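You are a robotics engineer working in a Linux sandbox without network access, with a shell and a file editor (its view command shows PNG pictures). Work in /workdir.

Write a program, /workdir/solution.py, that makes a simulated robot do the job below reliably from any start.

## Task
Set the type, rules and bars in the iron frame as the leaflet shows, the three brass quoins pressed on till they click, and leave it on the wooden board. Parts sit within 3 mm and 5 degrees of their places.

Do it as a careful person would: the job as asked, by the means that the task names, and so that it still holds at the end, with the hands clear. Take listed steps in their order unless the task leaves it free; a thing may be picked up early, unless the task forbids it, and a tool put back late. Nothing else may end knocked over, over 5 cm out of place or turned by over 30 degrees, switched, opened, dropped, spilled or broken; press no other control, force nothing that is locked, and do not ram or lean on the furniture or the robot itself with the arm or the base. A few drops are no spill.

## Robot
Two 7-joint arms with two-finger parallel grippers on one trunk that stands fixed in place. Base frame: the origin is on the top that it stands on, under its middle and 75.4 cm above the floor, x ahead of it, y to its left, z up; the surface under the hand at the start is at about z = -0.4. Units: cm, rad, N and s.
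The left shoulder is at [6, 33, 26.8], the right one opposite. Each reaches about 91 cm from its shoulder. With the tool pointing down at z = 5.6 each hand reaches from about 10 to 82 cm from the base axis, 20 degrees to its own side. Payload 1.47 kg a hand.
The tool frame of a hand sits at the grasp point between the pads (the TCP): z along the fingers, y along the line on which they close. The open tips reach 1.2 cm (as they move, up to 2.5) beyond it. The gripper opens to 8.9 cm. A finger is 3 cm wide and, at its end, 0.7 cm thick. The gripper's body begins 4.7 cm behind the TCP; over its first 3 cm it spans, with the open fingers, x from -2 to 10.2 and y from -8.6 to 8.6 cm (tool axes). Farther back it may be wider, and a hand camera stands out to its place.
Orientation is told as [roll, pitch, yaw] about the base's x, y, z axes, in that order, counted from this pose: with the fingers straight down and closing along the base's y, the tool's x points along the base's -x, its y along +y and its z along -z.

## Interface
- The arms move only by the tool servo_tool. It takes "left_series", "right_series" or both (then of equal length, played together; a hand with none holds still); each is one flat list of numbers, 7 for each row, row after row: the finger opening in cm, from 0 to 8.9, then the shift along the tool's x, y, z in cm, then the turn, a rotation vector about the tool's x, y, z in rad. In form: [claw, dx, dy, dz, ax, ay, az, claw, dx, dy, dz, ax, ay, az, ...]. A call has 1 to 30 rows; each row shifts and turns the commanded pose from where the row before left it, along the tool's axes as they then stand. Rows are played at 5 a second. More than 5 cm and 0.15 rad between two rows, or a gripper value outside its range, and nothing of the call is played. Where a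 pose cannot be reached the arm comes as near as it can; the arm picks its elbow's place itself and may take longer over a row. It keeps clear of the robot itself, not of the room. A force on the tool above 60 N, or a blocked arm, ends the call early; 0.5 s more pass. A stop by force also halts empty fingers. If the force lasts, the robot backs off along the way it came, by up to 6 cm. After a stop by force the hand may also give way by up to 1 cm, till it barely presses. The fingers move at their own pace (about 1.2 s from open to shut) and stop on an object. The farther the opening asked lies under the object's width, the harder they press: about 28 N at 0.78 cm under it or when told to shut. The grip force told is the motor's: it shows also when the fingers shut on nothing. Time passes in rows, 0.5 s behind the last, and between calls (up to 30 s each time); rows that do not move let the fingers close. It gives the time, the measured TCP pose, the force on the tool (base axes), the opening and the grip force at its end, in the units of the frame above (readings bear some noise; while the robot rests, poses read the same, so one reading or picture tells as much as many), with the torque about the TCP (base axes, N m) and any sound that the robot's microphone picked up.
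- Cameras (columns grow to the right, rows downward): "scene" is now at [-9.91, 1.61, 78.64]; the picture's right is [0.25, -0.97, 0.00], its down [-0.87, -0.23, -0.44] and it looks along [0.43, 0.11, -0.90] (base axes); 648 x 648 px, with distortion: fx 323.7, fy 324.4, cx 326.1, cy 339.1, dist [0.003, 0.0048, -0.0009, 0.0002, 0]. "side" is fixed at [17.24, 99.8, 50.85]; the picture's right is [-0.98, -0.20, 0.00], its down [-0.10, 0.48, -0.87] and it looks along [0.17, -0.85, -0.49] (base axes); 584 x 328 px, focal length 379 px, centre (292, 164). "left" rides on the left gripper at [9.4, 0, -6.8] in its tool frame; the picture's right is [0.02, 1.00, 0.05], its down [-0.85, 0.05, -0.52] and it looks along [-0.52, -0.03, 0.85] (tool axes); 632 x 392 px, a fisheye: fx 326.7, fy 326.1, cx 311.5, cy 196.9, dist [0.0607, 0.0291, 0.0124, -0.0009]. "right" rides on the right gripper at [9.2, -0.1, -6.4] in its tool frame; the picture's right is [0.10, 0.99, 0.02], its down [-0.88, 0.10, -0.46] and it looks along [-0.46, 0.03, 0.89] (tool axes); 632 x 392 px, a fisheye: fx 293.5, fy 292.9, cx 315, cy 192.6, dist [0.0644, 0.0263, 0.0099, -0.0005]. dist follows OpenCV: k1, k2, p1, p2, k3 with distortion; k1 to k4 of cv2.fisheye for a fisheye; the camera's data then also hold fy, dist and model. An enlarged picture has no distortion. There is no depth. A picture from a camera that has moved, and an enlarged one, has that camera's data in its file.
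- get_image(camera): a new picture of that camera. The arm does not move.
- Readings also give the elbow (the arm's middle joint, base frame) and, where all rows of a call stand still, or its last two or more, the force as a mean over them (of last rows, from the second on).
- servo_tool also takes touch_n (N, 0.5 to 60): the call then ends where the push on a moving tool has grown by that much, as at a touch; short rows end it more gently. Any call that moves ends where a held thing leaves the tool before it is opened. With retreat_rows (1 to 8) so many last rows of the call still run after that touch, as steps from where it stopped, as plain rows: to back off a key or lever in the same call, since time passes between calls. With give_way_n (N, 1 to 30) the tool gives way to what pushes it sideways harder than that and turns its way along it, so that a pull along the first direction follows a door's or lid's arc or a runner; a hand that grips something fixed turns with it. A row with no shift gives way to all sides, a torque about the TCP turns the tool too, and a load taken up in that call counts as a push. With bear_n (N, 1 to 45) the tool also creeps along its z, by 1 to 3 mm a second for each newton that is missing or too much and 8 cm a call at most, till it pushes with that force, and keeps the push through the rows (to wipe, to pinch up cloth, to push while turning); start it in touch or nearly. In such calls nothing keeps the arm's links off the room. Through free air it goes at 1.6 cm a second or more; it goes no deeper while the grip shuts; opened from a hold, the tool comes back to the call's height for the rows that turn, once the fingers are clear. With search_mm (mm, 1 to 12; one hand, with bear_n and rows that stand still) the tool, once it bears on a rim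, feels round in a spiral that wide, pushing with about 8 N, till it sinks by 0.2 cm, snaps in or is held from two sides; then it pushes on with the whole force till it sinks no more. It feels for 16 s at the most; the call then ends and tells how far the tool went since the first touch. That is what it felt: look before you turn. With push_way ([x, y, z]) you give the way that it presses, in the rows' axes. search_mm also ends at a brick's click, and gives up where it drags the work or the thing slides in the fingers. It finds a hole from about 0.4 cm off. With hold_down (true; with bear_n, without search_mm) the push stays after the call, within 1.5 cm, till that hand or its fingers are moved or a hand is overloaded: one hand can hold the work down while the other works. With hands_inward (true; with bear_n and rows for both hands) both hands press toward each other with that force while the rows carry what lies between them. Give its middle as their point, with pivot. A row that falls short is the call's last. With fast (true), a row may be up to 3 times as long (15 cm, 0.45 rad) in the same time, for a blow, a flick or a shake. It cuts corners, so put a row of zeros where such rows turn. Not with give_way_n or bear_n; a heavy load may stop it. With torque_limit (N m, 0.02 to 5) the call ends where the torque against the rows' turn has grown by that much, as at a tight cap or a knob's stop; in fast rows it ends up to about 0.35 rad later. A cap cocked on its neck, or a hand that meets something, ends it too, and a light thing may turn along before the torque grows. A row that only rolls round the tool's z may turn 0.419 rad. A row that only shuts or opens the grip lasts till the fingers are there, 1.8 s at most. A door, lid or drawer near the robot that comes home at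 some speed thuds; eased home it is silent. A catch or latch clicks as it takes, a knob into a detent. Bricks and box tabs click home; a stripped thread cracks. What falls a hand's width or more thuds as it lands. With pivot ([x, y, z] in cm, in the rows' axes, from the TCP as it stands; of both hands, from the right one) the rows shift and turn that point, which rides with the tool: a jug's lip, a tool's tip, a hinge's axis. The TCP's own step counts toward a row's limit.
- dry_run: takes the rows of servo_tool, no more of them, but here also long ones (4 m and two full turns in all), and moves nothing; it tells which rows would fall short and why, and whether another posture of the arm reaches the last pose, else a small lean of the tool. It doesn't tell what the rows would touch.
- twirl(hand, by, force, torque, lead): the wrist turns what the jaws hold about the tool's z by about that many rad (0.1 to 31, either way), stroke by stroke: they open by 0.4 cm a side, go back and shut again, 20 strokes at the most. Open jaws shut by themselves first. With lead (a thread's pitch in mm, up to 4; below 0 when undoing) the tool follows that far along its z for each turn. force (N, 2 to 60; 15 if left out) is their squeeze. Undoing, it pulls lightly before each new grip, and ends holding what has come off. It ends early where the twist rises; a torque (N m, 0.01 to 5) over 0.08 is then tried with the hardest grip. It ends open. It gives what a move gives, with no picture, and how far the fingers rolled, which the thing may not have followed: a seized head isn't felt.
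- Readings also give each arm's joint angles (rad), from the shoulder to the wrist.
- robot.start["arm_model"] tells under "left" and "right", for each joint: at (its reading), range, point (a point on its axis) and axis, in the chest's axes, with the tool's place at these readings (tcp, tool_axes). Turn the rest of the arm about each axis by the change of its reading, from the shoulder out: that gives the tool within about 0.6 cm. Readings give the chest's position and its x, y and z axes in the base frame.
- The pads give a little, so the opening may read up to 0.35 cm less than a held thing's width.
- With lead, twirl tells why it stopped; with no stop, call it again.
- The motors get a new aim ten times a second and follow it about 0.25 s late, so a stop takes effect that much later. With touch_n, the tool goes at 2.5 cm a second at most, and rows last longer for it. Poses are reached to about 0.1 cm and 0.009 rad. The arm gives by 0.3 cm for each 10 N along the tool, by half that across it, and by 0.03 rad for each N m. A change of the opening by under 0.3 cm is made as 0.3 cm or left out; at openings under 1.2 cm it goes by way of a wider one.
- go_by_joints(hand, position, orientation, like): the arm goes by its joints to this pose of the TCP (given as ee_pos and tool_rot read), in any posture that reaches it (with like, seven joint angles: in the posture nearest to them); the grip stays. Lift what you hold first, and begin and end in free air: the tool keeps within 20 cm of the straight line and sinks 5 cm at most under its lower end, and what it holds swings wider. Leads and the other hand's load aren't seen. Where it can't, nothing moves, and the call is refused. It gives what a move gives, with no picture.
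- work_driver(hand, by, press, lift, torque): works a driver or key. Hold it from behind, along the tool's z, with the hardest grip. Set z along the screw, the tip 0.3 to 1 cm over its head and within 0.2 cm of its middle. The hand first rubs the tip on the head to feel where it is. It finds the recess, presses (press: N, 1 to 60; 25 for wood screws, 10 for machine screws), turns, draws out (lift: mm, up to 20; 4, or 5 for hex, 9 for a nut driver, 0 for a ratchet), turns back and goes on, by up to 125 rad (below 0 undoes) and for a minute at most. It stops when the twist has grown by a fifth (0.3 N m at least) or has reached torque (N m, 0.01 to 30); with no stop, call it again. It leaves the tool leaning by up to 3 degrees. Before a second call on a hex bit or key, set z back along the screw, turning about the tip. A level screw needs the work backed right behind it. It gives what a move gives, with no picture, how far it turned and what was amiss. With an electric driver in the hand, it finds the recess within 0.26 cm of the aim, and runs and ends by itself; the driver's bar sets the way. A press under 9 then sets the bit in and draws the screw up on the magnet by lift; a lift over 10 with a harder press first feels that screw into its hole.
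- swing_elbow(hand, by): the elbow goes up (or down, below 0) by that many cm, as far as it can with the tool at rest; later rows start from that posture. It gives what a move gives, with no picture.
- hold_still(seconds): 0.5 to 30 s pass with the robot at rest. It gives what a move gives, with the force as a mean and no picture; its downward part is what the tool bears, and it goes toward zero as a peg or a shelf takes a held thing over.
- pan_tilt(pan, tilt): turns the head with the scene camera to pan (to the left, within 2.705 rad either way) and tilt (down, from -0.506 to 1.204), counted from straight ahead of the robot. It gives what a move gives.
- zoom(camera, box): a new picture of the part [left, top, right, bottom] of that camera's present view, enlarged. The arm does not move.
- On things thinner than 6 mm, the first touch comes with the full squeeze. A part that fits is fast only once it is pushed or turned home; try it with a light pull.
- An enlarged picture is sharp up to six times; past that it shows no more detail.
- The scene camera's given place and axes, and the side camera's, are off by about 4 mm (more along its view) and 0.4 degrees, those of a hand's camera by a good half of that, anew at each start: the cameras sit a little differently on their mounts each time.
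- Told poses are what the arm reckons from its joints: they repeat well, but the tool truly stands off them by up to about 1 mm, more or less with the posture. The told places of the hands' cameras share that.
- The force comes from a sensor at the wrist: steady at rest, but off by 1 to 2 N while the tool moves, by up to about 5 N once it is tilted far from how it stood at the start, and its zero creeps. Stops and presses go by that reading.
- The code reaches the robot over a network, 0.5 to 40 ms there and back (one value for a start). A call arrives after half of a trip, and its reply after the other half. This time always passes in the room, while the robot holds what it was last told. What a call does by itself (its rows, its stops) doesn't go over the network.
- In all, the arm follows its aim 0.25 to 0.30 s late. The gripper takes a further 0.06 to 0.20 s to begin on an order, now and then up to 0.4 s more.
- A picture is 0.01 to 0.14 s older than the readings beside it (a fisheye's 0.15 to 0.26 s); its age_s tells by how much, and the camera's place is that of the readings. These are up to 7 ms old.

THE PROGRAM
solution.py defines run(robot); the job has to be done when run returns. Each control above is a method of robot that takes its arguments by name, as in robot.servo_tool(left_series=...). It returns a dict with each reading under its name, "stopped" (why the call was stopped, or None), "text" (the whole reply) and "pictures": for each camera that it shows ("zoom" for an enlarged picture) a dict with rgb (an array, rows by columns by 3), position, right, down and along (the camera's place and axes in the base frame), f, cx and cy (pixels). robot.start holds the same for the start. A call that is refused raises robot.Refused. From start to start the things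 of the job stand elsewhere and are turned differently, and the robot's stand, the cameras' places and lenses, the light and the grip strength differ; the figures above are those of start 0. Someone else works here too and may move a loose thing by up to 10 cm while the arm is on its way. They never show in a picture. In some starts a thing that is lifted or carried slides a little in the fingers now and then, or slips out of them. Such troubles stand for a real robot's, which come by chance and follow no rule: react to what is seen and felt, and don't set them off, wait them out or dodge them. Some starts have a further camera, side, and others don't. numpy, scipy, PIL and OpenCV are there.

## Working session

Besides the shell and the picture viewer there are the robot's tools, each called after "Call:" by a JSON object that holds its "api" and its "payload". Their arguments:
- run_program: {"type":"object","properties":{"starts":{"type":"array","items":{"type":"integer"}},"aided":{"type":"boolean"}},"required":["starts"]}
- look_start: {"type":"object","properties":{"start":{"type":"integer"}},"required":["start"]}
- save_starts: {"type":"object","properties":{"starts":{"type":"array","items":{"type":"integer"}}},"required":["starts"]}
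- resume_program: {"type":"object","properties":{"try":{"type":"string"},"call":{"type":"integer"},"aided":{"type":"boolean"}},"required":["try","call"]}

Start 0 reads:
clock: 0.0
left_ee_pos: [45.84, 44.74, 25.07]
left_tool_rot: [0.0, 0.0, -0.002]
left_wrist_force: [0.0, 0.0, 0.0]
left_ft_torque: [0.0, 0.0, 0.0]
left_grip_width: 8.89
left_gripper_force: 0.0
left_joint angles: [-1.038, -0.257, 0.689, 2.18, 0.176, 1.168, 2.707]
left_elbow: [7.09, 28.29, 56.2]
right_ee_pos: [46.21, -2.68, 33.03]
right_tool_rot: [0.0, 0.0, -0.002]
right_wrist_force: [0.0, 0.0, 0.0]
right_ft_torque: [0.0, 0.0, 0.0]
right_grip_width: 8.89
right_gripper_force: 0.1
right_joint angles: [0.496, 0.086, 0.159, 1.648, -0.014, 1.408, -2.485]
right_elbow: [12.29, -28.6, 55.6]
chest position: [0.01, 0.02, 26.79]
chest axes: [[1.0, -0.0002, 0.0], [0.0002, 1.0, 0.0], [0.0, 0.0, 1.0]]
head pan, tilt: [0.258, 1.11]
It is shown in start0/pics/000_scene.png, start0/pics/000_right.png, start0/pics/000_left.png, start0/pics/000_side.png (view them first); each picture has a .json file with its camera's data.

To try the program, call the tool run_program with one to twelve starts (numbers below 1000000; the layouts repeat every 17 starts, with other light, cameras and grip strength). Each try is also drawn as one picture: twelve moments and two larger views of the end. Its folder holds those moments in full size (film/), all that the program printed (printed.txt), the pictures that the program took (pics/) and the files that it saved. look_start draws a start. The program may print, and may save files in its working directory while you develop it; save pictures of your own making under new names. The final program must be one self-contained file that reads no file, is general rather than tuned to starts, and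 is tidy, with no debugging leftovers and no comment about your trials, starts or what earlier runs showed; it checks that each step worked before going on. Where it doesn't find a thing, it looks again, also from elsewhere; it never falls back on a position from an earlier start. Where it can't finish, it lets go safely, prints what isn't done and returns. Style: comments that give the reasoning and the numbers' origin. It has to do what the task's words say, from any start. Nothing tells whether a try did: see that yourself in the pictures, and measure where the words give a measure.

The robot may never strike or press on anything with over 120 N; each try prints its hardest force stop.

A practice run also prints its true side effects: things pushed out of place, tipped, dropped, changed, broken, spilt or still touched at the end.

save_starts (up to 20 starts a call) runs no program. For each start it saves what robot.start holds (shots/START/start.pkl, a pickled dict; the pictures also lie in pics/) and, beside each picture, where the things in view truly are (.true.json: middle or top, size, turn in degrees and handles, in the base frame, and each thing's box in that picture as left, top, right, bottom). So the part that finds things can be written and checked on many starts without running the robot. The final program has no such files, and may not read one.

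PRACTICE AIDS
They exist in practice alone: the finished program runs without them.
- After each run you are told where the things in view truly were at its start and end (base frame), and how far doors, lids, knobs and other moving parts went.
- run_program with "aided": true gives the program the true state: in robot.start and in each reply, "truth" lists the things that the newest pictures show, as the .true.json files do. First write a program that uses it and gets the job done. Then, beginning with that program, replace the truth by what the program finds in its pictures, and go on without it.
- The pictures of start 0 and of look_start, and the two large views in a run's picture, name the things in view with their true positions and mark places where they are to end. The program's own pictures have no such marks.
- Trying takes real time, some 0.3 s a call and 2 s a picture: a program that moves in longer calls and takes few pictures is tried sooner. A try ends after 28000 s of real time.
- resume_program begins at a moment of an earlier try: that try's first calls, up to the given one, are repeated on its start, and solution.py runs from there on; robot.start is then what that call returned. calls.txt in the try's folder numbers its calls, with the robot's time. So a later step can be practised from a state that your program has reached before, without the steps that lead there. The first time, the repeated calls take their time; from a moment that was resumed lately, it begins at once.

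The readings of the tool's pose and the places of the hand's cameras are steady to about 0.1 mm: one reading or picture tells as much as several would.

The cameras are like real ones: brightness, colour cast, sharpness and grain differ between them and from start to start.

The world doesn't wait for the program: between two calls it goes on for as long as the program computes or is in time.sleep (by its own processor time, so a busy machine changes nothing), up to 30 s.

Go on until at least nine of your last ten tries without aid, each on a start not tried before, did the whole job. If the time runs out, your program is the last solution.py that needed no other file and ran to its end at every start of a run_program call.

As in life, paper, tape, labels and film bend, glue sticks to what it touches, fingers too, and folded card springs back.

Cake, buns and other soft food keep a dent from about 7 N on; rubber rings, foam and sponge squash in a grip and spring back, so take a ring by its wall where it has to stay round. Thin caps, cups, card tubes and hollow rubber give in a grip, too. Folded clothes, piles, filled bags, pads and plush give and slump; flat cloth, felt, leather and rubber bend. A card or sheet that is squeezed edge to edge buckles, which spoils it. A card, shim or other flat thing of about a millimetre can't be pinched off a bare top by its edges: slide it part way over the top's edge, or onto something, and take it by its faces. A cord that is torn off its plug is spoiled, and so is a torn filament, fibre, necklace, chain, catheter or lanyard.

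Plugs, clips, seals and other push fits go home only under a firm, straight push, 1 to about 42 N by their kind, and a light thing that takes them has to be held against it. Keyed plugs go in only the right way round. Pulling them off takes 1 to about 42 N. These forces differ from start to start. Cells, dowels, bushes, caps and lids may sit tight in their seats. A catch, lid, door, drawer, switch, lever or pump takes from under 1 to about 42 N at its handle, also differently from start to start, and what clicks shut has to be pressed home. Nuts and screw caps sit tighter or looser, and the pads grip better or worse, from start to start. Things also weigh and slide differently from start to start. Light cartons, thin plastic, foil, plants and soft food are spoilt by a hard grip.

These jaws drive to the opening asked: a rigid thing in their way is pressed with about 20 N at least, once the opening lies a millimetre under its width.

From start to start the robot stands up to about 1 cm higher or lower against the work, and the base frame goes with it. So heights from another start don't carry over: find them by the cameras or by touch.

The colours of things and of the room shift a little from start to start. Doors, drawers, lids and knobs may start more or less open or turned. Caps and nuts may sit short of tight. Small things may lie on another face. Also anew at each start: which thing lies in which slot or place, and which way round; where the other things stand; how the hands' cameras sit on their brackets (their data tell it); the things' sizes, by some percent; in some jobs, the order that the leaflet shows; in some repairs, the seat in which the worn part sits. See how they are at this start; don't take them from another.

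```bash
cd /workdir; ls -laR . | head -50; for f in start0/pics/*.json; do echo $f; cat $f; echo; done; nproc; free -g
```

```text
.:
total 16
drwxr-xr-x  4 agent agent 4096 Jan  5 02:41 .
drwxr-xr-x 22 root  root  4096 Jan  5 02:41 ..
drwxr-xr-x  2 agent agent 4096 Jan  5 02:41 pics
drwxr-xr-x  3 agent agent 4096 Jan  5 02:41 start0

./pics:
total 8
drwxr-xr-x 2 agent agent 4096 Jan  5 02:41 .
drwxr-xr-x 4 agent agent 4096 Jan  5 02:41 ..

./start0:
total 12
drwxr-xr-x 3 agent agent 4096 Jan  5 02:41 .
drwxr-xr-x 4 agent agent 4096 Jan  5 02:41 ..
drwxr-xr-x 2 agent agent 4096 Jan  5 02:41 pics

./start0/pics:
total 1736
drwxr-xr-x 2 agent agent   4096 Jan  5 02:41 .
drwxr-xr-x 3 agent agent   4096 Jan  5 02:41 ..
-rw-r--r-- 1 agent agent    271 Jan  1  1970 000_left.json
-rw-r--r-- 1 agent agent 351291 Jan  1  1970 000_left.png
-rw-r--r-- 1 agent agent    271 Jan  1  1970 000_right.json
-rw-r--r-- 1 agent agent 423476 Jan  1  1970 000_right.png
-rw-r--r-- 1 agent agent    270 Jan  1  1970 000_scene.json
-rw-r--r-- 1 agent agent 635829 Jan  1  1970 000_scene.png
-rw-r--r-- 1 agent agent    194 Jan  1  1970 000_side.json
-rw-r--r-- 1 agent agent 332476 Jan  1  1970 000_side.png
start0/pics/000_left.json
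{"position": [36.42, 44.76, 31.92], "right": [-0.0205, 0.9985, -0.0499], "down": [0.8544, 0.0434, 0.5178], "along": [0.5193, -0.032, -0.854], "f": 326.7, "cx": 311.5, "cy": 196.9, "fy": 326.1, "dist": [0.0607, 0.0291, 0.0124, -0.0009], "model": "fisheye", "age_s": 0.245}
start0/pics/000_right.json
{"position": [37.02, -2.69, 39.38], "right": [-0.1008, 0.9947, -0.0213], "down": [0.8806, 0.0991, 0.4635], "along": [0.4631, 0.028, -0.8859], "f": 293.5, "cx": 315.0, "cy": 192.6, "fy": 292.9, "dist": [0.0644, 0.0263, 0.0099, -0.0005], "model": "fisheye", "age_s": 0.227}
start0/pics/000_scene.json
{"position": [-9.91, 1.61, 78.64], "right": [0.2545, -0.9671, 0.0], "down": [-0.8662, -0.228, -0.4447], "along": [0.4301, 0.1132, -0.8957], "f": 323.7, "cx": 326.1, "cy": 339.1, "fy": 324.4, "dist": [0.003, 0.0048, -0.0009, 0.0002, 0], "model": "radial", "age_s": 0.025}
start0/pics/000_side.json
{"position": [17.24, 99.8, 50.85], "right": [-0.9806, -0.1962, 0.0], "down": [-0.0969, 0.4844, -0.8695], "along": [0.1706, -0.8526, -0.494], "f": 378.8, "cx": 292.0, "cy": 164.0, "age_s": 0.058}
2
               total        used        free      shared  buff/cache   available
Mem:               3           0           3           0           0           3
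Swap:              0           0           0
```

View /workdir/start0/pics/000_scene.png

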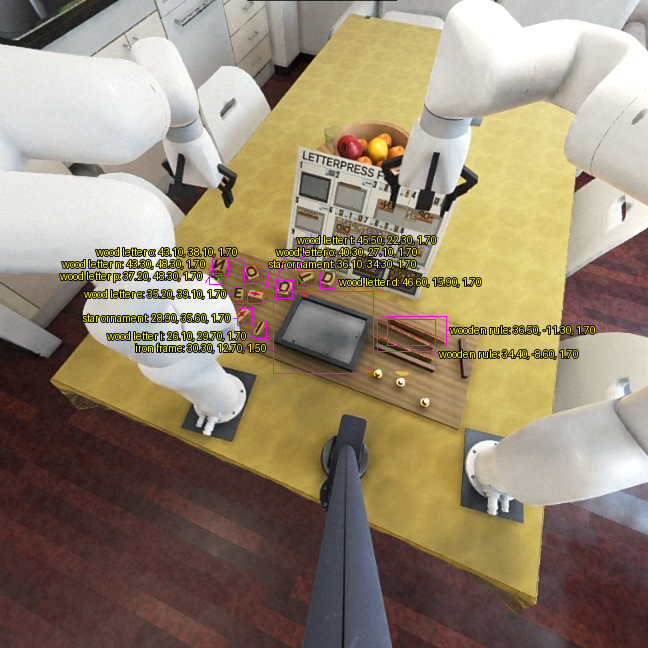

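View /workdir/start0/pics/000_right.png

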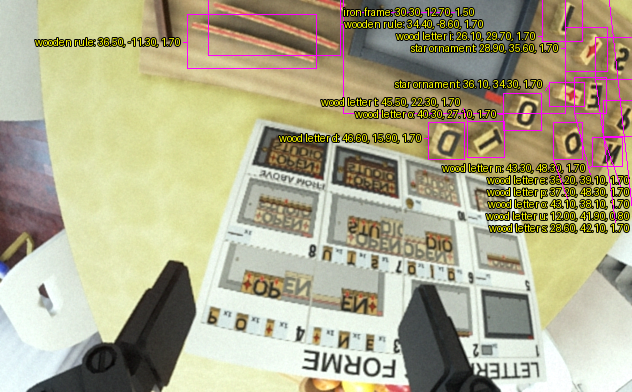

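View /workdir/start0/pics/000_left.png

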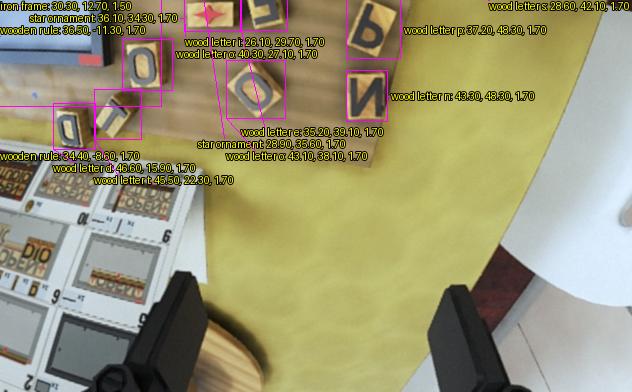

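View /workdir/start0/pics/000_side.png

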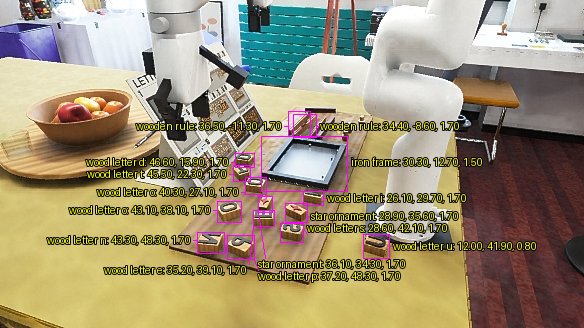

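Call:
{"api": "save_starts", "payload": {"starts": [0,1,2,3,4,5,6,7,8,9,10,11,12,13,14,15,16]}}

```text
shots/0: start.pkl, pics/000_scene.true.json, pics/000_right.true.json, pics/000_left.true.json, pics/000_side.true.json
shots/1: start.pkl, pics/000_scene.true.json, pics/000_right.true.json, pics/000_left.true.json, pics/000_side.true.json
shots/2: start.pkl, pics/000_scene.true.json, pics/000_right.true.json, pics/000_left.true.json, pics/000_side.true.json
shots/3: start.pkl, pics/000_scene.true.json, pics/000_right.true.json, pics/000_left.true.json, pics/000_side.true.json
shots/4: start.pkl, pics/000_scene.true.json, pics/000_right.true.json, pics/000_left.true.json, pics/000_side.true.json
shots/5: start.pkl, pics/000_scene.true.json, pics/000_right.true.json, pics/000_left.true.json, pics/000_side.true.json
shots/6: start.pkl, pics/000_scene.true.json, pics/000_right.true.json, pics/000_left.true.json, pics/000_side.true.json
shots/7: start.pkl, pics/000_scene.true.json, pics/000_right.true.json, pics/000_left.true.json, pics/000_side.true.json
shots/8: start.pkl, pics/000_scene.true.json, pics/000_right.true.json, pics/000_left.true.json, pics/000_side.true.json
shots/9: start.pkl, pics/000_scene.true.json, pics/000_right.true.json, pics/000_left.true.json, pics/000_side.true.json
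shots/10: start.pkl, pics/000_scene.true.json, pics/000_right.true.json, pics/000_left.true.json, pics/000_side.true.json
shots/11: start.pkl, pics/000_scene.true.json, pics/000_right.true.json, pics/000_left.true.json, pics/000_side.true.json
shots/12: start.pkl, pics/000_scene.true.json, pics/000_right.true.json, pics/000_left.true.json, pics/000_side.true.json
shots/13: start.pkl, pics/000_scene.true.json, pics/000_right.true.json, pics/000_left.true.json, pics/000_side.true.json
shots/14: start.pkl, pics/000_scene.true.json, pics/000_right.true.json, pics/000_left.true.json, pics/000_side.true.json
shots/15: start.pkl, pics/000_scene.true.json, pics/000_right.true.json, pics/000_left.true.json, pics/000_side.true.json
shots/16: start.pkl, pics/000_scene.true.json, pics/000_right.true.json, pics/000_left.true.json, pics/000_side.true.json
```

```bash
cd /workdir; ls -la shots/0 shots/0/pics; cat shots/0/pics/000_scene.true.json; python3 -c "
import pickle
d=pickle.load(open('shots/0/start.pkl','rb'))
for k,v in d.items():
    if k=='pictures':
        for c,p in v.items(): print(c,{a:(b.shape if hasattr(b,'shape') else b) for a,b in p.items()})
    else: print(k,repr(v))
"; python3 -c "import cv2,scipy,numpy,PIL,sys;print(cv2.__version__,scipy.__version__,numpy.__version__,PIL.__version__,sys.version)"; pip list 2>/dev/null
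```

```text
shots/0:
total 3264
drwxr-xr-x  3 agent agent    4096 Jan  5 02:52 .
drwxr-xr-x 19 agent agent    4096 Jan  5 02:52 ..
drwxr-xr-x  2 agent agent    4096 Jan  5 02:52 pics
-rw-r--r--  1 agent agent 3326243 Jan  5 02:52 start.pkl

shots/0/pics:
total 1744
drwxr-xr-x 2 agent agent   4096 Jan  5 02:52 .
drwxr-xr-x 3 agent agent   4096 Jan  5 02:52 ..
-rw-r--r-- 1 agent agent    271 Jan  1  1970 000_left.json
-rw-r--r-- 1 agent agent 341517 Jan  1  1970 000_left.png
-rw-r--r-- 1 agent agent   2489 Jan  1  1970 000_left.true.json
-rw-r--r-- 1 agent agent    271 Jan  1  1970 000_right.json
-rw-r--r-- 1 agent agent 415620 Jan  1  1970 000_right.png
-rw-r--r-- 1 agent agent   2515 Jan  1  1970 000_right.true.json
-rw-r--r-- 1 agent agent    270 Jan  1  1970 000_scene.json
-rw-r--r-- 1 agent agent 655419 Jan  1  1970 000_scene.png
-rw-r--r-- 1 agent agent   2470 Jan  1  1970 000_scene.true.json
-rw-r--r-- 1 agent agent    194 Jan  1  1970 000_side.json
-rw-r--r-- 1 agent agent 323417 Jan  1  1970 000_side.png
-rw-r--r-- 1 agent agent   2528 Jan  1  1970 000_side.true.json
{"time_s": 0.0, "things": [{"name": "iron frame", "centre": [30.3, 12.7, 1.5], "size": [22.2, 16.9, 2.0], "yaw": -98.0, "tilt": 0, "foot_top_z": [0.5, 2.5], "box": [273, 291, 373, 373]}, {"name": "wooden board", "top": [32.2, 12.4, -0.4], "size": [82.0, 30.0], "yaw": -98.0}, {"name": "wooden rule", "centre": [36.5, -11.3, 1.7], "size": [16.0, 0.8, 2.3], "yaw": -103.0, "tilt": 0, "foot_top_z": [0.5, 2.8], "box": [387, 316, 446, 345]}, {"name": "star ornament", "centre": [36.1, 34.3, 1.7], "size": [2.1, 4.2, 2.3], "yaw": -2.0, "tilt": 0, "foot_top_z": [0.5, 2.8], "box": [247, 289, 265, 303]}, {"name": "wood letter n", "centre": [43.3, 48.3, 1.7], "size": [3.3, 4.2, 2.3], "yaw": -86.0, "tilt": 0, "foot_top_z":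 [0.5, 2.8], "box": [212, 259, 228, 275]}, {"name": "wood letter e", "centre": [35.2, 39.1, 1.7], "size": [2.5, 4.2, 2.3], "yaw": 103.0, "tilt": 0, "foot_top_z": [0.5, 2.8], "box": [233, 287, 245, 303]}, {"name": "wood letter p", "centre": [37.2, 48.3, 1.7], "size": [2.8, 4.2, 2.3], "yaw": -109.0, "tilt": 0, "foot_top_z": [0.5, 2.8], "box": [209, 273, 221, 284]}, {"name": "wood letter o", "centre": [40.3, 27.1, 1.7], "size": [3.2, 4.2, 2.3], "yaw": -92.0, "tilt": 0, "foot_top_z": [0.5, 2.8], "box": [276, 280, 292, 298]}, {"name": "star ornament", "centre": [28.9, 35.6, 1.7], "size": [2.1, 4.2, 2.3], "yaw": 64.0, "tilt": 0, "foot_top_z": [0.5, 2.8], "box": [237, 308, 252, 325]}, {"name": "wooden rule", "centre": [34.4, -8.6, 1.7], "size": [16.0, 0.8, 2.3], "yaw": 75.0, "tilt": 0, "foot_top_z": [0.5, 2.8], "box": [377, 319, 435, 351]}, {"name": "wood letter o", "centre": [43.1, 38.1, 1.7], "size": [3.2, 4.2, 2.3], "yaw": 131.0, "tilt": 0, "foot_top_z": [0.5, 2.8], "box": [244, 265, 261, 283]}, {"name": "wood letter i", "centre": [26.1, 29.7, 1.7], "size": [1.4, 4.2, 2.3], "yaw": -98.0, "tilt": 0, "foot_top_z": [0.5, 2.8], "box": [253, 321, 266, 338]}, {"name": "wood letter d", "centre": [46.6, 15.9, 1.7], "size": [3.1, 4.2, 2.3], "yaw": 82.0, "tilt": 0, "foot_top_z": [0.5, 2.8], "box": [320, 271, 335, 288]}, {"name": "wood letter u", "centre": [12.0, 41.9, 0.8], "size": [3.0, 4.2, 2.3], "yaw": -104.0, "tilt": 0, "foot_top_z": [-0.4, 2.0]}, {"name": "wood letter t", "centre": [45.5, 22.3, 1.7], "size": [2.8, 4.2, 2.3], "yaw": 42.0, "tilt": 0, "foot_top_z": [0.5, 2.8], "box": [297, 271, 315, 287]}, {"name": "wood letter s", "centre": [28.6, 42.1, 1.7], "size": [2.6, 4.2, 2.3], "yaw": -95.0, "tilt": 0, "foot_top_z": [0.5, 2.8]}]}stopped None
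text 'clock: 0.0\nleft_ee_pos: [45.84, 44.74, 25.07]\nleft_tool_rot: [0.0, 0.0, -0.002]\nleft_wrist_force: [0.0, 0.0, 0.0]\nleft_ft_torque: [0.0, 0.0, 0.0]\nleft_grip_width: 8.89\nleft_gripper_force: 0.0\nleft_joint angles: [-1.038, -0.257, 0.689, 2.18, 0.176, 1.168, 2.707]\nleft_elbow: [7.09, 28.29, 56.2]\nright_ee_pos: [46.21, -2.68, 33.03]\nright_tool_rot: [0.0, 0.0, -0.002]\nright_wrist_force: [0.0, 0.0, 0.0]\nright_ft_torque: [0.0, 0.0, 0.0]\nright_grip_width: 8.89\nright_gripper_force: 0.1\nright_joint angles: [0.496, 0.086, 0.159, 1.648, -0.014, 1.408, -2.485]\nright_elbow: [12.29, -28.6, 55.6]\nchest position: [0.01, 0.02, 26.79]\nchest axes: [[1.0, -0.0002, 0.0], [0.0002, 1.0, 0.0], [0.0, 0.0, 1.0]]\nhead pan, tilt: [0.258, 1.11]'
clock 0.0
left_ee_pos [45.84, 44.74, 25.07]
left_tool_rot [0.0, 0.0, -0.002]
left_wrist_force [0.0, 0.0, 0.0]
left_ft_torque [0.0, 0.0, 0.0]
left_grip_width 8.89
left_gripper_force 0.0
left_joint angles [-1.038, -0.257, 0.689, 2.18, 0.176, 1.168, 2.707]
left_elbow [7.09, 28.29, 56.2]
right_ee_pos [46.21, -2.68, 33.03]
right_tool_rot [0.0, 0.0, -0.002]
right_wrist_force [0.0, 0.0, 0.0]
right_ft_torque [0.0, 0.0, 0.0]
right_grip_width 8.89
right_gripper_force 0.1
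right_joint angles [0.496, 0.086, 0.159, 1.648, -0.014, 1.408, -2.485]
right_elbow [12.29, -28.6, 55.6]
chest position [0.01, 0.02, 26.79]
chest axes [[1.0, -0.0002, 0.0], [0.0002, 1.0, 0.0], [0.0, 0.0, 1.0]]
head pan, tilt [0.258, 1.11]
scene {'position': (3,), 'right': (3,), 'down': (3,), 'along': (3,), 'f': 323.7, 'cx': 326.1, 'cy': 339.1, 'fy': 324.4, 'dist': (5,), 'model': 'radial', 'age_s': 0.025, 'rgb': (648, 648, 3)}
right {'position': (3,), 'right': (3,), 'down': (3,), 'along': (3,), 'f': 293.5, 'cx': 315.0, 'cy': 192.6, 'fy': 292.9, 'dist': (4,), 'model': 'fisheye', 'age_s': 0.227, 'rgb': (392, 632, 3)}
left {'position': (3,), 'right': (3,), 'down': (3,), 'along': (3,), 'f': 326.7, 'cx': 311.5, 'cy': 196.9, 'fy': 326.1, 'dist': (4,), 'model': 'fisheye', 'age_s': 0.245, 'rgb': (392, 632, 3)}
side {'position': (3,), 'right': (3,), 'down': (3,), 'along': (3,), 'f': 378.8, 'cx': 292.0, 'cy': 164.0, 'age_s': 0.058, 'rgb': (328, 584, 3)}
arm_model {'left': {'at': [-1.0383, -0.25674, 0.69028, 2.17992, 0.1768, 1.16693, 2.70631], 'range': [[-3.05433, 3.05433], [-2.02458, 2.05949], [-3.05433, 3.05433], [-0.05236, 3.15905], [-3.05433, 3.05433], [-1.65806, 3.10669], [-3.05433, 3.05433]], 'point': [[6.0, 33.0, 0.0], [6.0, 33.0, 0.0], [2.22, 26.59, 28.34], [7.09, 28.27, 29.37], [38.95, 41.55, 22.93], [38.95, 41.55, 22.93], [45.85, 44.75, 13.23]], 'axis': [[0.0, 0.0, -1.0], [-0.8615, 0.5077, 0.0], [0.1289, 0.2188, -0.9672], [-0.3517, 0.9221, 0.1617], [-0.8342, -0.3871, 0.3928], [-0.4209, 0.9071, 0.0], [-0.0001, 0.0, 1.0]], 'slides': [False, False, False, False, False, False, False], 'tcp': [45.85, 44.75, -1.75], 'tool_axes': [[-1.0, 0.0008, -0.0001], [0.0008, 1.0, 0.0], [0.0001, 0.0, -1.0]]}, 'right': {'at': [0.4962, 0.08552, 0.15813, 1.64742, -0.01379, 1.40883, -2.48483], 'range':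 [[-3.05433, 3.05433], [-2.02458, 2.05949], [-3.05433, 3.05433], [-0.05236, 3.15905], [-3.05433, 3.05433], [-1.65806, 3.10669], [-3.05433, 3.05433]], 'point': [[6.0, -33.0, 0.0], [6.0, -33.0, 0.0], [8.2, -31.81, 29.2], [12.35, -28.62, 28.75], [40.19, -7.33, 30.91], [40.19, -7.33, 30.91], [46.22, -2.69, 21.21]], 'axis': [[0.0, 0.0, 1.0], [-0.476, 0.8794, 0.0], [0.0752, 0.0407, 0.9963], [-0.6081, 0.7937, 0.0135], [0.7822, 0.602, -0.1604], [-0.6099, 0.7925, -0.0001], [0.0008, 0.0004, -1.0]], 'slides': [False, False, False, False, False, False, False], 'tcp': [46.23, -2.68, 6.23], 'tool_axes': [[-1.0, 0.0008, -0.0008], [0.0008, 1.0, 0.0004], [0.0008, 0.0004, -1.0]]}}
4.12.0 1.16.1 2.3.5 12.3.0 3.13.15 (main, Aug  5 2026, 12:25:43) [GCC 15.3.0]
```

```bash
cd /workdir; mkdir -p v; python3 -c "
from PIL import Image
import json
for k in range(0,17,6):
    W=Image.new('RGB',(648*3,648*2))
    for i in range(6):
        if k+i>16: break
        W.paste(Image.open(f'shots/{k+i}/pics/000_scene.png'),(648*(i%3),648*(i//3)))
    W.save(f'v/scenes{k}.png')
for s in range(17):
    T={}
    for c in ['scene','left','right','side']:
        for t in json.load(open(f'shots/{s}/pics/000_{c}.true.json'))['things']:
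            T[(t['name'],tuple(t.get('centre',t.get('top'))))]=t
    print('START',s)
    for k in sorted(T):
        t=dict(T[k]); t.pop('box',None); print('  ',*t.values())
" | head -150
```

```text
START 0
   iron frame [30.3, 12.7, 1.5] [22.2, 16.9, 2.0] -98.0 0 [0.5, 2.5]
   star ornament [28.9, 35.6, 1.7] [2.1, 4.2, 2.3] 64.0 0 [0.5, 2.8]
   star ornament [36.1, 34.3, 1.7] [2.1, 4.2, 2.3] -2.0 0 [0.5, 2.8]
   wood letter d [46.6, 15.9, 1.7] [3.1, 4.2, 2.3] 82.0 0 [0.5, 2.8]
   wood letter e [35.2, 39.1, 1.7] [2.5, 4.2, 2.3] 103.0 0 [0.5, 2.8]
   wood letter i [26.1, 29.7, 1.7] [1.4, 4.2, 2.3] -98.0 0 [0.5, 2.8]
   wood letter n [43.3, 48.3, 1.7] [3.3, 4.2, 2.3] -86.0 0 [0.5, 2.8]
   wood letter o [40.3, 27.1, 1.7] [3.2, 4.2, 2.3] -92.0 0 [0.5, 2.8]
   wood letter o [43.1, 38.1, 1.7] [3.2, 4.2, 2.3] 131.0 0 [0.5, 2.8]
   wood letter p [37.2, 48.3, 1.7] [2.8, 4.2, 2.3] -109.0 0 [0.5, 2.8]
   wood letter s [28.6, 42.1, 1.7] [2.6, 4.2, 2.3] -95.0 0 [0.5, 2.8]
   wood letter t [45.5, 22.3, 1.7] [2.8, 4.2, 2.3] 42.0 0 [0.5, 2.8]
   wood letter u [12.0, 41.9, 0.8] [3.0, 4.2, 2.3] -104.0 0 [-0.4, 2.0]
   wooden board [32.2, 12.4, -0.4] [82.0, 30.0] -98.0
   wooden rule [34.4, -8.6, 1.7] [16.0, 0.8, 2.3] 75.0 0 [0.5, 2.8]
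   wooden rule [36.5, -11.3, 1.7] [16.0, 0.8, 2.3] -103.0 0 [0.5, 2.8]
START 1
   iron frame [27.2, -17.5, 0.9] [22.2, 16.9, 2.0] -91.0 0 [-0.1, 1.9]
   star ornament [21.3, 4.6, 1.0] [2.1, 4.2, 2.3] -54.0 0 [-0.1, 2.2]
   star ornament [35.3, 0.6, 1.0] [2.1, 4.2, 2.3] -30.0 0 [-0.1, 2.2]
   wood letter d [28.8, -1.7, 1.0] [3.1, 4.2, 2.3] -91.0 0 [-0.1, 2.2]
   wood letter e [3.0, 17.1, 0.2] [2.5, 4.2, 2.3] -134.0 0 [-1.0, 1.4]
   wood letter i [21.3, -1.6, 1.0] [1.4, 4.2, 2.3] -91.0 0 [-0.1, 2.2]
   wood letter n [38.0, 8.9, 1.0] [3.3, 4.2, 2.3] -166.0 0 [-0.1, 2.2]
   wood letter o [38.4, 15.2, 1.0] [3.2, 4.2, 2.3] 150.0 0 [-0.1, 2.2]
   wood letter o [41.6, -4.3, 1.0] [3.2, 4.2, 2.3] -39.0 0 [-0.1, 2.2]
   wood letter p [28.8, 11.6, 1.0] [2.8, 4.2, 2.3] 16.0 0 [-0.1, 2.2]
   wood letter s [40.2, -10.3, 1.0] [2.6, 4.2, 2.3] 98.0 0 [-0.1, 2.2]
   wood letter t [26.5, 16.8, 1.0] [2.8, 4.2, 2.3] -79.0 0 [-0.1, 2.2]
   wood letter u [11.1, 9.3, 0.2] [3.0, 4.2, 2.3] 12.0 0 [-1.0, 1.4]
   wooden board [29.1, -17.5, -1.0] [82.0, 30.0] -91.0
   wooden rule [34.3, -39.2, 1.0] [16.0, 0.8, 2.3] 89.0 0 [-0.1, 2.2]
   wooden rule [37.3, -37.1, 1.0] [16.0, 0.8, 2.3] 83.0 0 [-0.1, 2.2]
START 2
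   iron frame [30.7, -6.3, 1.8] [22.2, 16.9, 2.0] -77.0 0 [0.8, 2.8]
   star ornament [5.7, 10.1, 1.1] [2.1, 4.2, 2.3] -86.0 0 [-0.1, 2.3]
   star ornament [26.7, 17.0, 1.9] [2.1, 4.2, 2.3] 117.0 0 [0.8, 3.1]
   wood letter d [28.6, 9.3, 1.9] [3.1, 4.2, 2.3] -77.0 0 [0.8, 3.1]
   wood letter e [35.8, 11.7, 1.9] [2.5, 4.2, 2.3] 14.0 0 [0.8, 3.1]
   wood letter i [21.2, 7.6, 1.9] [1.4, 4.2, 2.3] -77.0 0 [0.8, 3.1]
   wood letter n [41.6, 9.0, 1.9] [3.3, 4.2, 2.3] -129.0 0 [0.8, 3.1]
   wood letter o [17.1, 26.5, 1.9] [3.2, 4.2, 2.3] 96.0 0 [0.8, 3.1]
   wood letter o [32.8, 29.9, 1.9] [3.2, 4.2, 2.3] 136.0 0 [0.8, 3.1]
   wood letter p [25.4, 27.9, 1.9] [2.8, 4.2, 2.3] 95.0 0 [0.8, 3.1]
   wood letter s [16.4, 21.2, 1.9] [2.6, 4.2, 2.3] 103.0 0 [0.8, 3.1]
   wood letter t [41.7, 15.1, 1.9] [2.8, 4.2, 2.3] 23.0 0 [0.8, 3.1]
   wood letter u [32.7, 22.0, 1.9] [3.0, 4.2, 2.3] 104.0 0 [0.8, 3.1]
   wooden board [32.6, -5.9, -0.1] [82.0, 30.0] -77.0
   wooden rule [42.3, -24.7, 1.9] [16.0, 0.8, 2.3] 105.0 0 [0.8, 3.1]
   wooden rule [45.5, -25.6, 1.9] [16.0, 0.8, 2.3] 104.0 0 [0.8, 3.1]
START 3
   iron frame [27.5, 2.7, 1.8] [22.2, 16.9, 2.0] -86.0 0 [0.8, 2.8]
   star ornament [20.0, 26.2, 2.0] [2.1, 4.2, 2.3] -96.0 0 [0.8, 3.2]
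   star ornament [28.2, 26.6, 2.0] [2.1, 4.2, 2.3] -49.0 0 [0.8, 3.2]
   wood letter d [28.0, 18.8, 2.0] [3.1, 4.2, 2.3] -86.0 0 [0.8, 3.2]
   wood letter e [35.5, 25.5, 2.0] [2.5, 4.2, 2.3] 47.0 0 [0.8, 3.2]
   wood letter i [20.1, 18.3, 2.0] [1.4, 4.2, 2.3] -86.0 0 [0.8, 3.2]
   wood letter n [35.7, 38.0, 2.0] [3.3, 4.2, 2.3] -96.0 0 [0.8, 3.2]
   wood letter o [17.8, 35.6, 2.0] [3.2, 4.2, 2.3] 21.0 0 [0.8, 3.2]
   wood letter o [35.9, 19.3, 2.0] [3.2, 4.2, 2.3] 6.0 0 [0.8, 3.2]
   wood letter p [41.4, 14.7, 2.0] [2.8, 4.2, 2.3] 95.0 0 [0.8, 3.2]
   wood letter s [42.2, 6.3, 2.0] [2.6, 4.2, 2.3] 76.0 0 [0.8, 3.2]
   wood letter t [19.3, 30.7, 2.0] [2.8, 4.2, 2.3] 101.0 0 [0.8, 3.2]
   wood letter u [32.4, 31.4, 2.0] [3.0, 4.2, 2.3] -169.0 0 [0.8, 3.2]
   wooden board [29.5, 2.9, 0.0] [82.0, 30.0] -86.0
   wooden rule [35.4, -20.1, 2.0] [16.0, 0.8, 2.3] 99.0 0 [0.8, 3.2]
   wooden rule [38.8, -19.7, 2.0] [16.0, 0.8, 2.3] 104.0 0 [0.8, 3.2]
START 4
   iron frame [27.6, -9.5, 1.7] [22.2, 16.9, 2.0] -88.0 0 [0.7, 2.7]
   star ornament [21.8, 13.6, 1.8] [2.1, 4.2, 2.3] 97.0 0 [0.7, 3.0]
   star ornament [42.1, 10.7, 1.8] [2.1, 4.2, 2.3] 111.0 0 [0.7, 3.0]
   wood letter d [28.5, 7.0, 1.8] [3.1, 4.2, 2.3] -88.0 0 [0.7, 3.0]
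   wood letter e [25.9, 20.1, 1.8] [2.5, 4.2, 2.3] 106.0 0 [0.7, 3.0]
   wood letter i [20.6, 6.7, 1.8] [1.4, 4.2, 2.3] -88.0 0 [0.7, 3.0]
   wood letter n [17.7, 25.0, 1.8] [3.3, 4.2, 2.3] -122.0 0 [0.7, 3.0]
   wood letter o [35.8, 26.4, 1.8] [3.2, 4.2, 2.3] -88.0 0 [0.7, 3.0]
   wood letter o [42.2, -2.9, 1.8] [3.2, 4.2, 2.3] 5.0 0 [0.7, 3.0]
   wood letter p [26.3, 27.2, 1.8] [2.8, 4.2, 2.3] 47.0 0 [0.7, 3.0]
   wood letter s [19.0, 19.9, 1.8] [2.6, 4.2, 2.3] 79.0 0 [0.7, 3.0]
   wood letter t [36.0, 15.6, 1.8] [2.8, 4.2, 2.3] 106.0 0 [0.7, 3.0]
   wood letter u [42.7, -11.0, 1.8] [3.0, 4.2, 2.3] -37.0 0 [0.7, 3.0]
   wooden board [29.6, -9.4, -0.2] [82.0, 30.0] -88.0
   wooden rule [36.2, -31.6, 1.8] [16.0, 0.8, 2.3] 92.0 0 [0.7, 3.0]
   wooden rule [41.6, -31.4, 1.8] [16.0, 0.8, 2.3] 96.0 0 [0.7, 3.0]
START 5
   iron frame [27.6, -7.7, 1.4] [22.2, 16.9, 2.0] -89.0 0 [0.4, 2.4]
   star ornament [21.3, 16.3, 1.5] [2.1, 4.2, 2.3] -118.0 0 [0.4, 2.7]
   star ornament [28.3, 14.4, 1.5] [2.1, 4.2, 2.3] 31.0 0 [0.4, 2.7]
   wood letter d [35.8, 8.7, 1.5] [3.1, 4.2, 2.3] 104.0 0 [0.4, 2.7]
   wood letter e [39.5, -0.6, 1.5] [2.5, 4.2, 2.3] -173.0 0 [0.4, 2.7]
   wood letter i [21.2, 8.4, 1.5] [1.4, 4.2, 2.3] -89.0 0 [0.4, 2.7]
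   wood letter n [37.3, 20.6, 1.5] [3.3, 4.2, 2.3] -90.0 0 [0.4, 2.7]
   wood letter o [34.9, 29.0, 1.5] [3.2, 4.2, 2.3] -107.0 0 [0.4, 2.7]
   wood letter o [40.6, 7.9, 1.5] [3.2, 4.2, 2.3] -88.0 0 [0.4, 2.7]
   wood letter p [19.8, 27.9, 1.5] [2.8, 4.2, 2.3] -100.0 0 [0.4, 2.7]
   wood letter s [29.7, 20.1, 1.5] [2.6, 4.2, 2.3] 163.0 0 [0.4, 2.7]
   wood letter t [22.0, 21.7, 1.5] [2.8, 4.2, 2.3] 36.0 0 [0.4, 2.7]
   wood letter u [28.4, 28.7, 1.5] [3.0, 4.2, 2.3] -173.0 0 [0.4, 2.7]
   wooden board [29.5, -7.7, -0.5] [82.0, 30.0] -89.0
   wooden rule [34.4, -30.7, 1.5] [16.0, 0.8, 2.3] 94.0 0 [0.4, 2.7]
   wooden rule [39.8, -28.6, 1.5] [16.0, 0.8, 2.3] 104.0 0 [0.4, 2.7]
START 6
   iron frame [25.7, 10.7, 1.6] [22.2, 16.9, 2.0] -105.0 0 [0.6, 2.6]
   star ornament [25.0, 32.8, 1.7] [2.1, 4.2, 2.3] 75.0 0 [0.6, 2.9]
   star ornament [39.6, 15.6, 1.7] [2.1, 4.2, 2.3] 178.0 0 [0.6, 2.9]
   wood letter d [31.0, 25.0, 1.7] [3.1, 4.2, 2.3] -105.0 0 [0.6, 2.9]
   wood letter e [14.4, 42.6, 0.9] [2.5, 4.2, 2.3] 0.0 0 [-0.3, 2.0]
   wood letter i [23.4, 27.1, 1.7] [1.4, 4.2, 2.3] -105.0 0 [0.6, 2.9]
   wood letter n [43.3, 38.2, 1.7] [3.3, 4.2, 2.3] -116.0 0 [0.6, 2.9]
   wood letter o [39.1, 21.7, 1.7] [3.2, 4.2, 2.3] 133.0 0 [0.6, 2.9]
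   wood letter o [40.0, 8.8, 1.7] [3.2, 4.2, 2.3] -163.0 0 [0.6, 2.9]
   wood letter p [34.1, 33.8, 1.7] [2.8, 4.2, 2.3] 45.0 0 [0.6, 2.9]
   wood letter s [37.1, 39.8, 1.7] [2.6, 4.2, 2.3] 77.0 0 [0.6, 2.9]
   wood letter t [40.8, 27.4, 1.7] [2.8, 4.2, 2.3] 53.0 0 [0.6, 2.9]
   wood letter u [27.3, 45.7, 1.7] [3.0, 4.2, 2.3] 70.0 0 [0.6, 2.9]
   wooden board [27.6, 10.2, -0.3] [82.0, 30.0] -105.0
   wooden rule [27.8, -11.4, 1.7] [16.0, 0.8, 2.3] 75.0 0 [0.6, 2.9]
   wooden rule [31.4, -10.1, 1.7] [16.0, 0.8, 2.3] 76.0 0 [0.6, 2.9]
START 7
   iron frame [28.5, 4.7, 1.2] [22.2, 16.9, 2.0] -91.0 0 [0.2, 2.2]
   star ornament [20.6, 27.4, 1.4] [2.1, 4.2, 2.3] 76.0 0 [0.2, 2.5]
   star ornament [29.1, 26.0, 1.4] [2.1, 4.2, 2.3] 97.0 0 [0.2, 2.5]
   wood letter d [30.3, 20.2, 1.4] [3.1, 4.2, 2.3] -91.0 0 [0.2, 2.5]
   wood letter e [43.5, 4.5, 1.4] [2.5, 4.2, 2.3] 173.0 0 [0.2, 2.5]
   wood letter i [22.4, 20.4, 1.4] [1.4, 4.2, 2.3] -91.0 0 [0.2, 2.5]
   wood letter n [37.6, 32.4, 1.4] [3.3, 4.2, 2.3] -178.0 0 [0.2, 2.5]
   wood letter o [21.2, 38.8, 1.4] [3.2, 4.2, 2.3] 33.0 0 [0.2, 2.5]
   wood letter o [39.0, 19.7, 1.4] [3.2, 4.2, 2.3] 95.0 0 [0.2, 2.5]
   wood letter p [43.7, 16.1, 1.4] [2.8, 4.2, 2.3] 80.0 0 [0.2, 2.5]
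   wood letter s [21.0, 32.3, 1.4] [2.6, 4.2, 2.3] -117.0 0 [0.2, 2.5]
   wood letter t [39.9, 25.8, 1.4] [2.8, 4.2, 2.3] -98.0 0 [0.2, 2.5]
   wood letter u [39.4, 39.4, 1.4] [3.0, 4.2, 2.3] -178.0 0 [0.2, 2.5]
   wooden board [30.5, 4.7, -0.7] [82.0, 30.0] -91.0
   wooden rule [35.7, -16.7, 1.4] [16.0, 0.8, 2.3] 89.0 0 [0.2, 2.5]
   wooden rule [39.5, -17.9, 1.4] [16.0, 0.8, 2.3] 89.0 0 [0.2, 2.5]
START 8
   iron frame [25.6, 11.4, 1.7] [22.2, 16.9, 2.0] -104.0 0 [0.7, 2.7]
   star ornament [23.6, 35.3, 1.9] [2.1, 4.2, 2.3] 94.0 0 [0.7, 3.1]
   star ornament [32.2, 32.8, 1.9] [2.1, 4.2, 2.3] 79.0 0 [0.7, 3.1]
   wood letter d [30.7, 26.0, 1.9] [3.1, 4.2, 2.3] -104.0 0 [0.7, 3.1]
   wood letter e [13.8, 42.5, 1.0] [2.5, 4.2, 2.3] 158.0 0 [-0.2, 2.2]
   wood letter i [23.1, 27.9, 1.9] [1.4, 4.2, 2.3] -104.0 0 [0.7, 3.1]
   wood letter n [25.2, 43.9, 1.9] [3.3, 4.2, 2.3] 165.0 0 [0.7, 3.1]
   wood letter o [33.8, 45.0, 1.9] [3.2, 4.2, 2.3] 169.0 0 [0.7, 3.1]
   wood letter o [41.0, 18.6, 1.9] [3.2, 4.2, 2.3] -54.0 0 [0.7, 3.1]
   wood letter p [40.9, 27.4, 1.9] [2.8, 4.2, 2.3] 71.0 0 [0.7, 3.1]
   wood letter s [35.1, 37.2, 1.9] [2.6, 4.2, 2.3] 77.0 0 [0.7, 3.1]
   wood letter t [40.1, 34.2, 1.9] [2.8, 4.2, 2.3] -120.0 0 [0.7, 3.1]
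   wood letter u [43.8, 40.4, 1.9] [3.0, 4.2, 2.3] -17.0 0 [0.7, 3.1]Exception ignored on flushing sys.stdout:
BrokenPipeError: [Errno 32] Broken pipe
```

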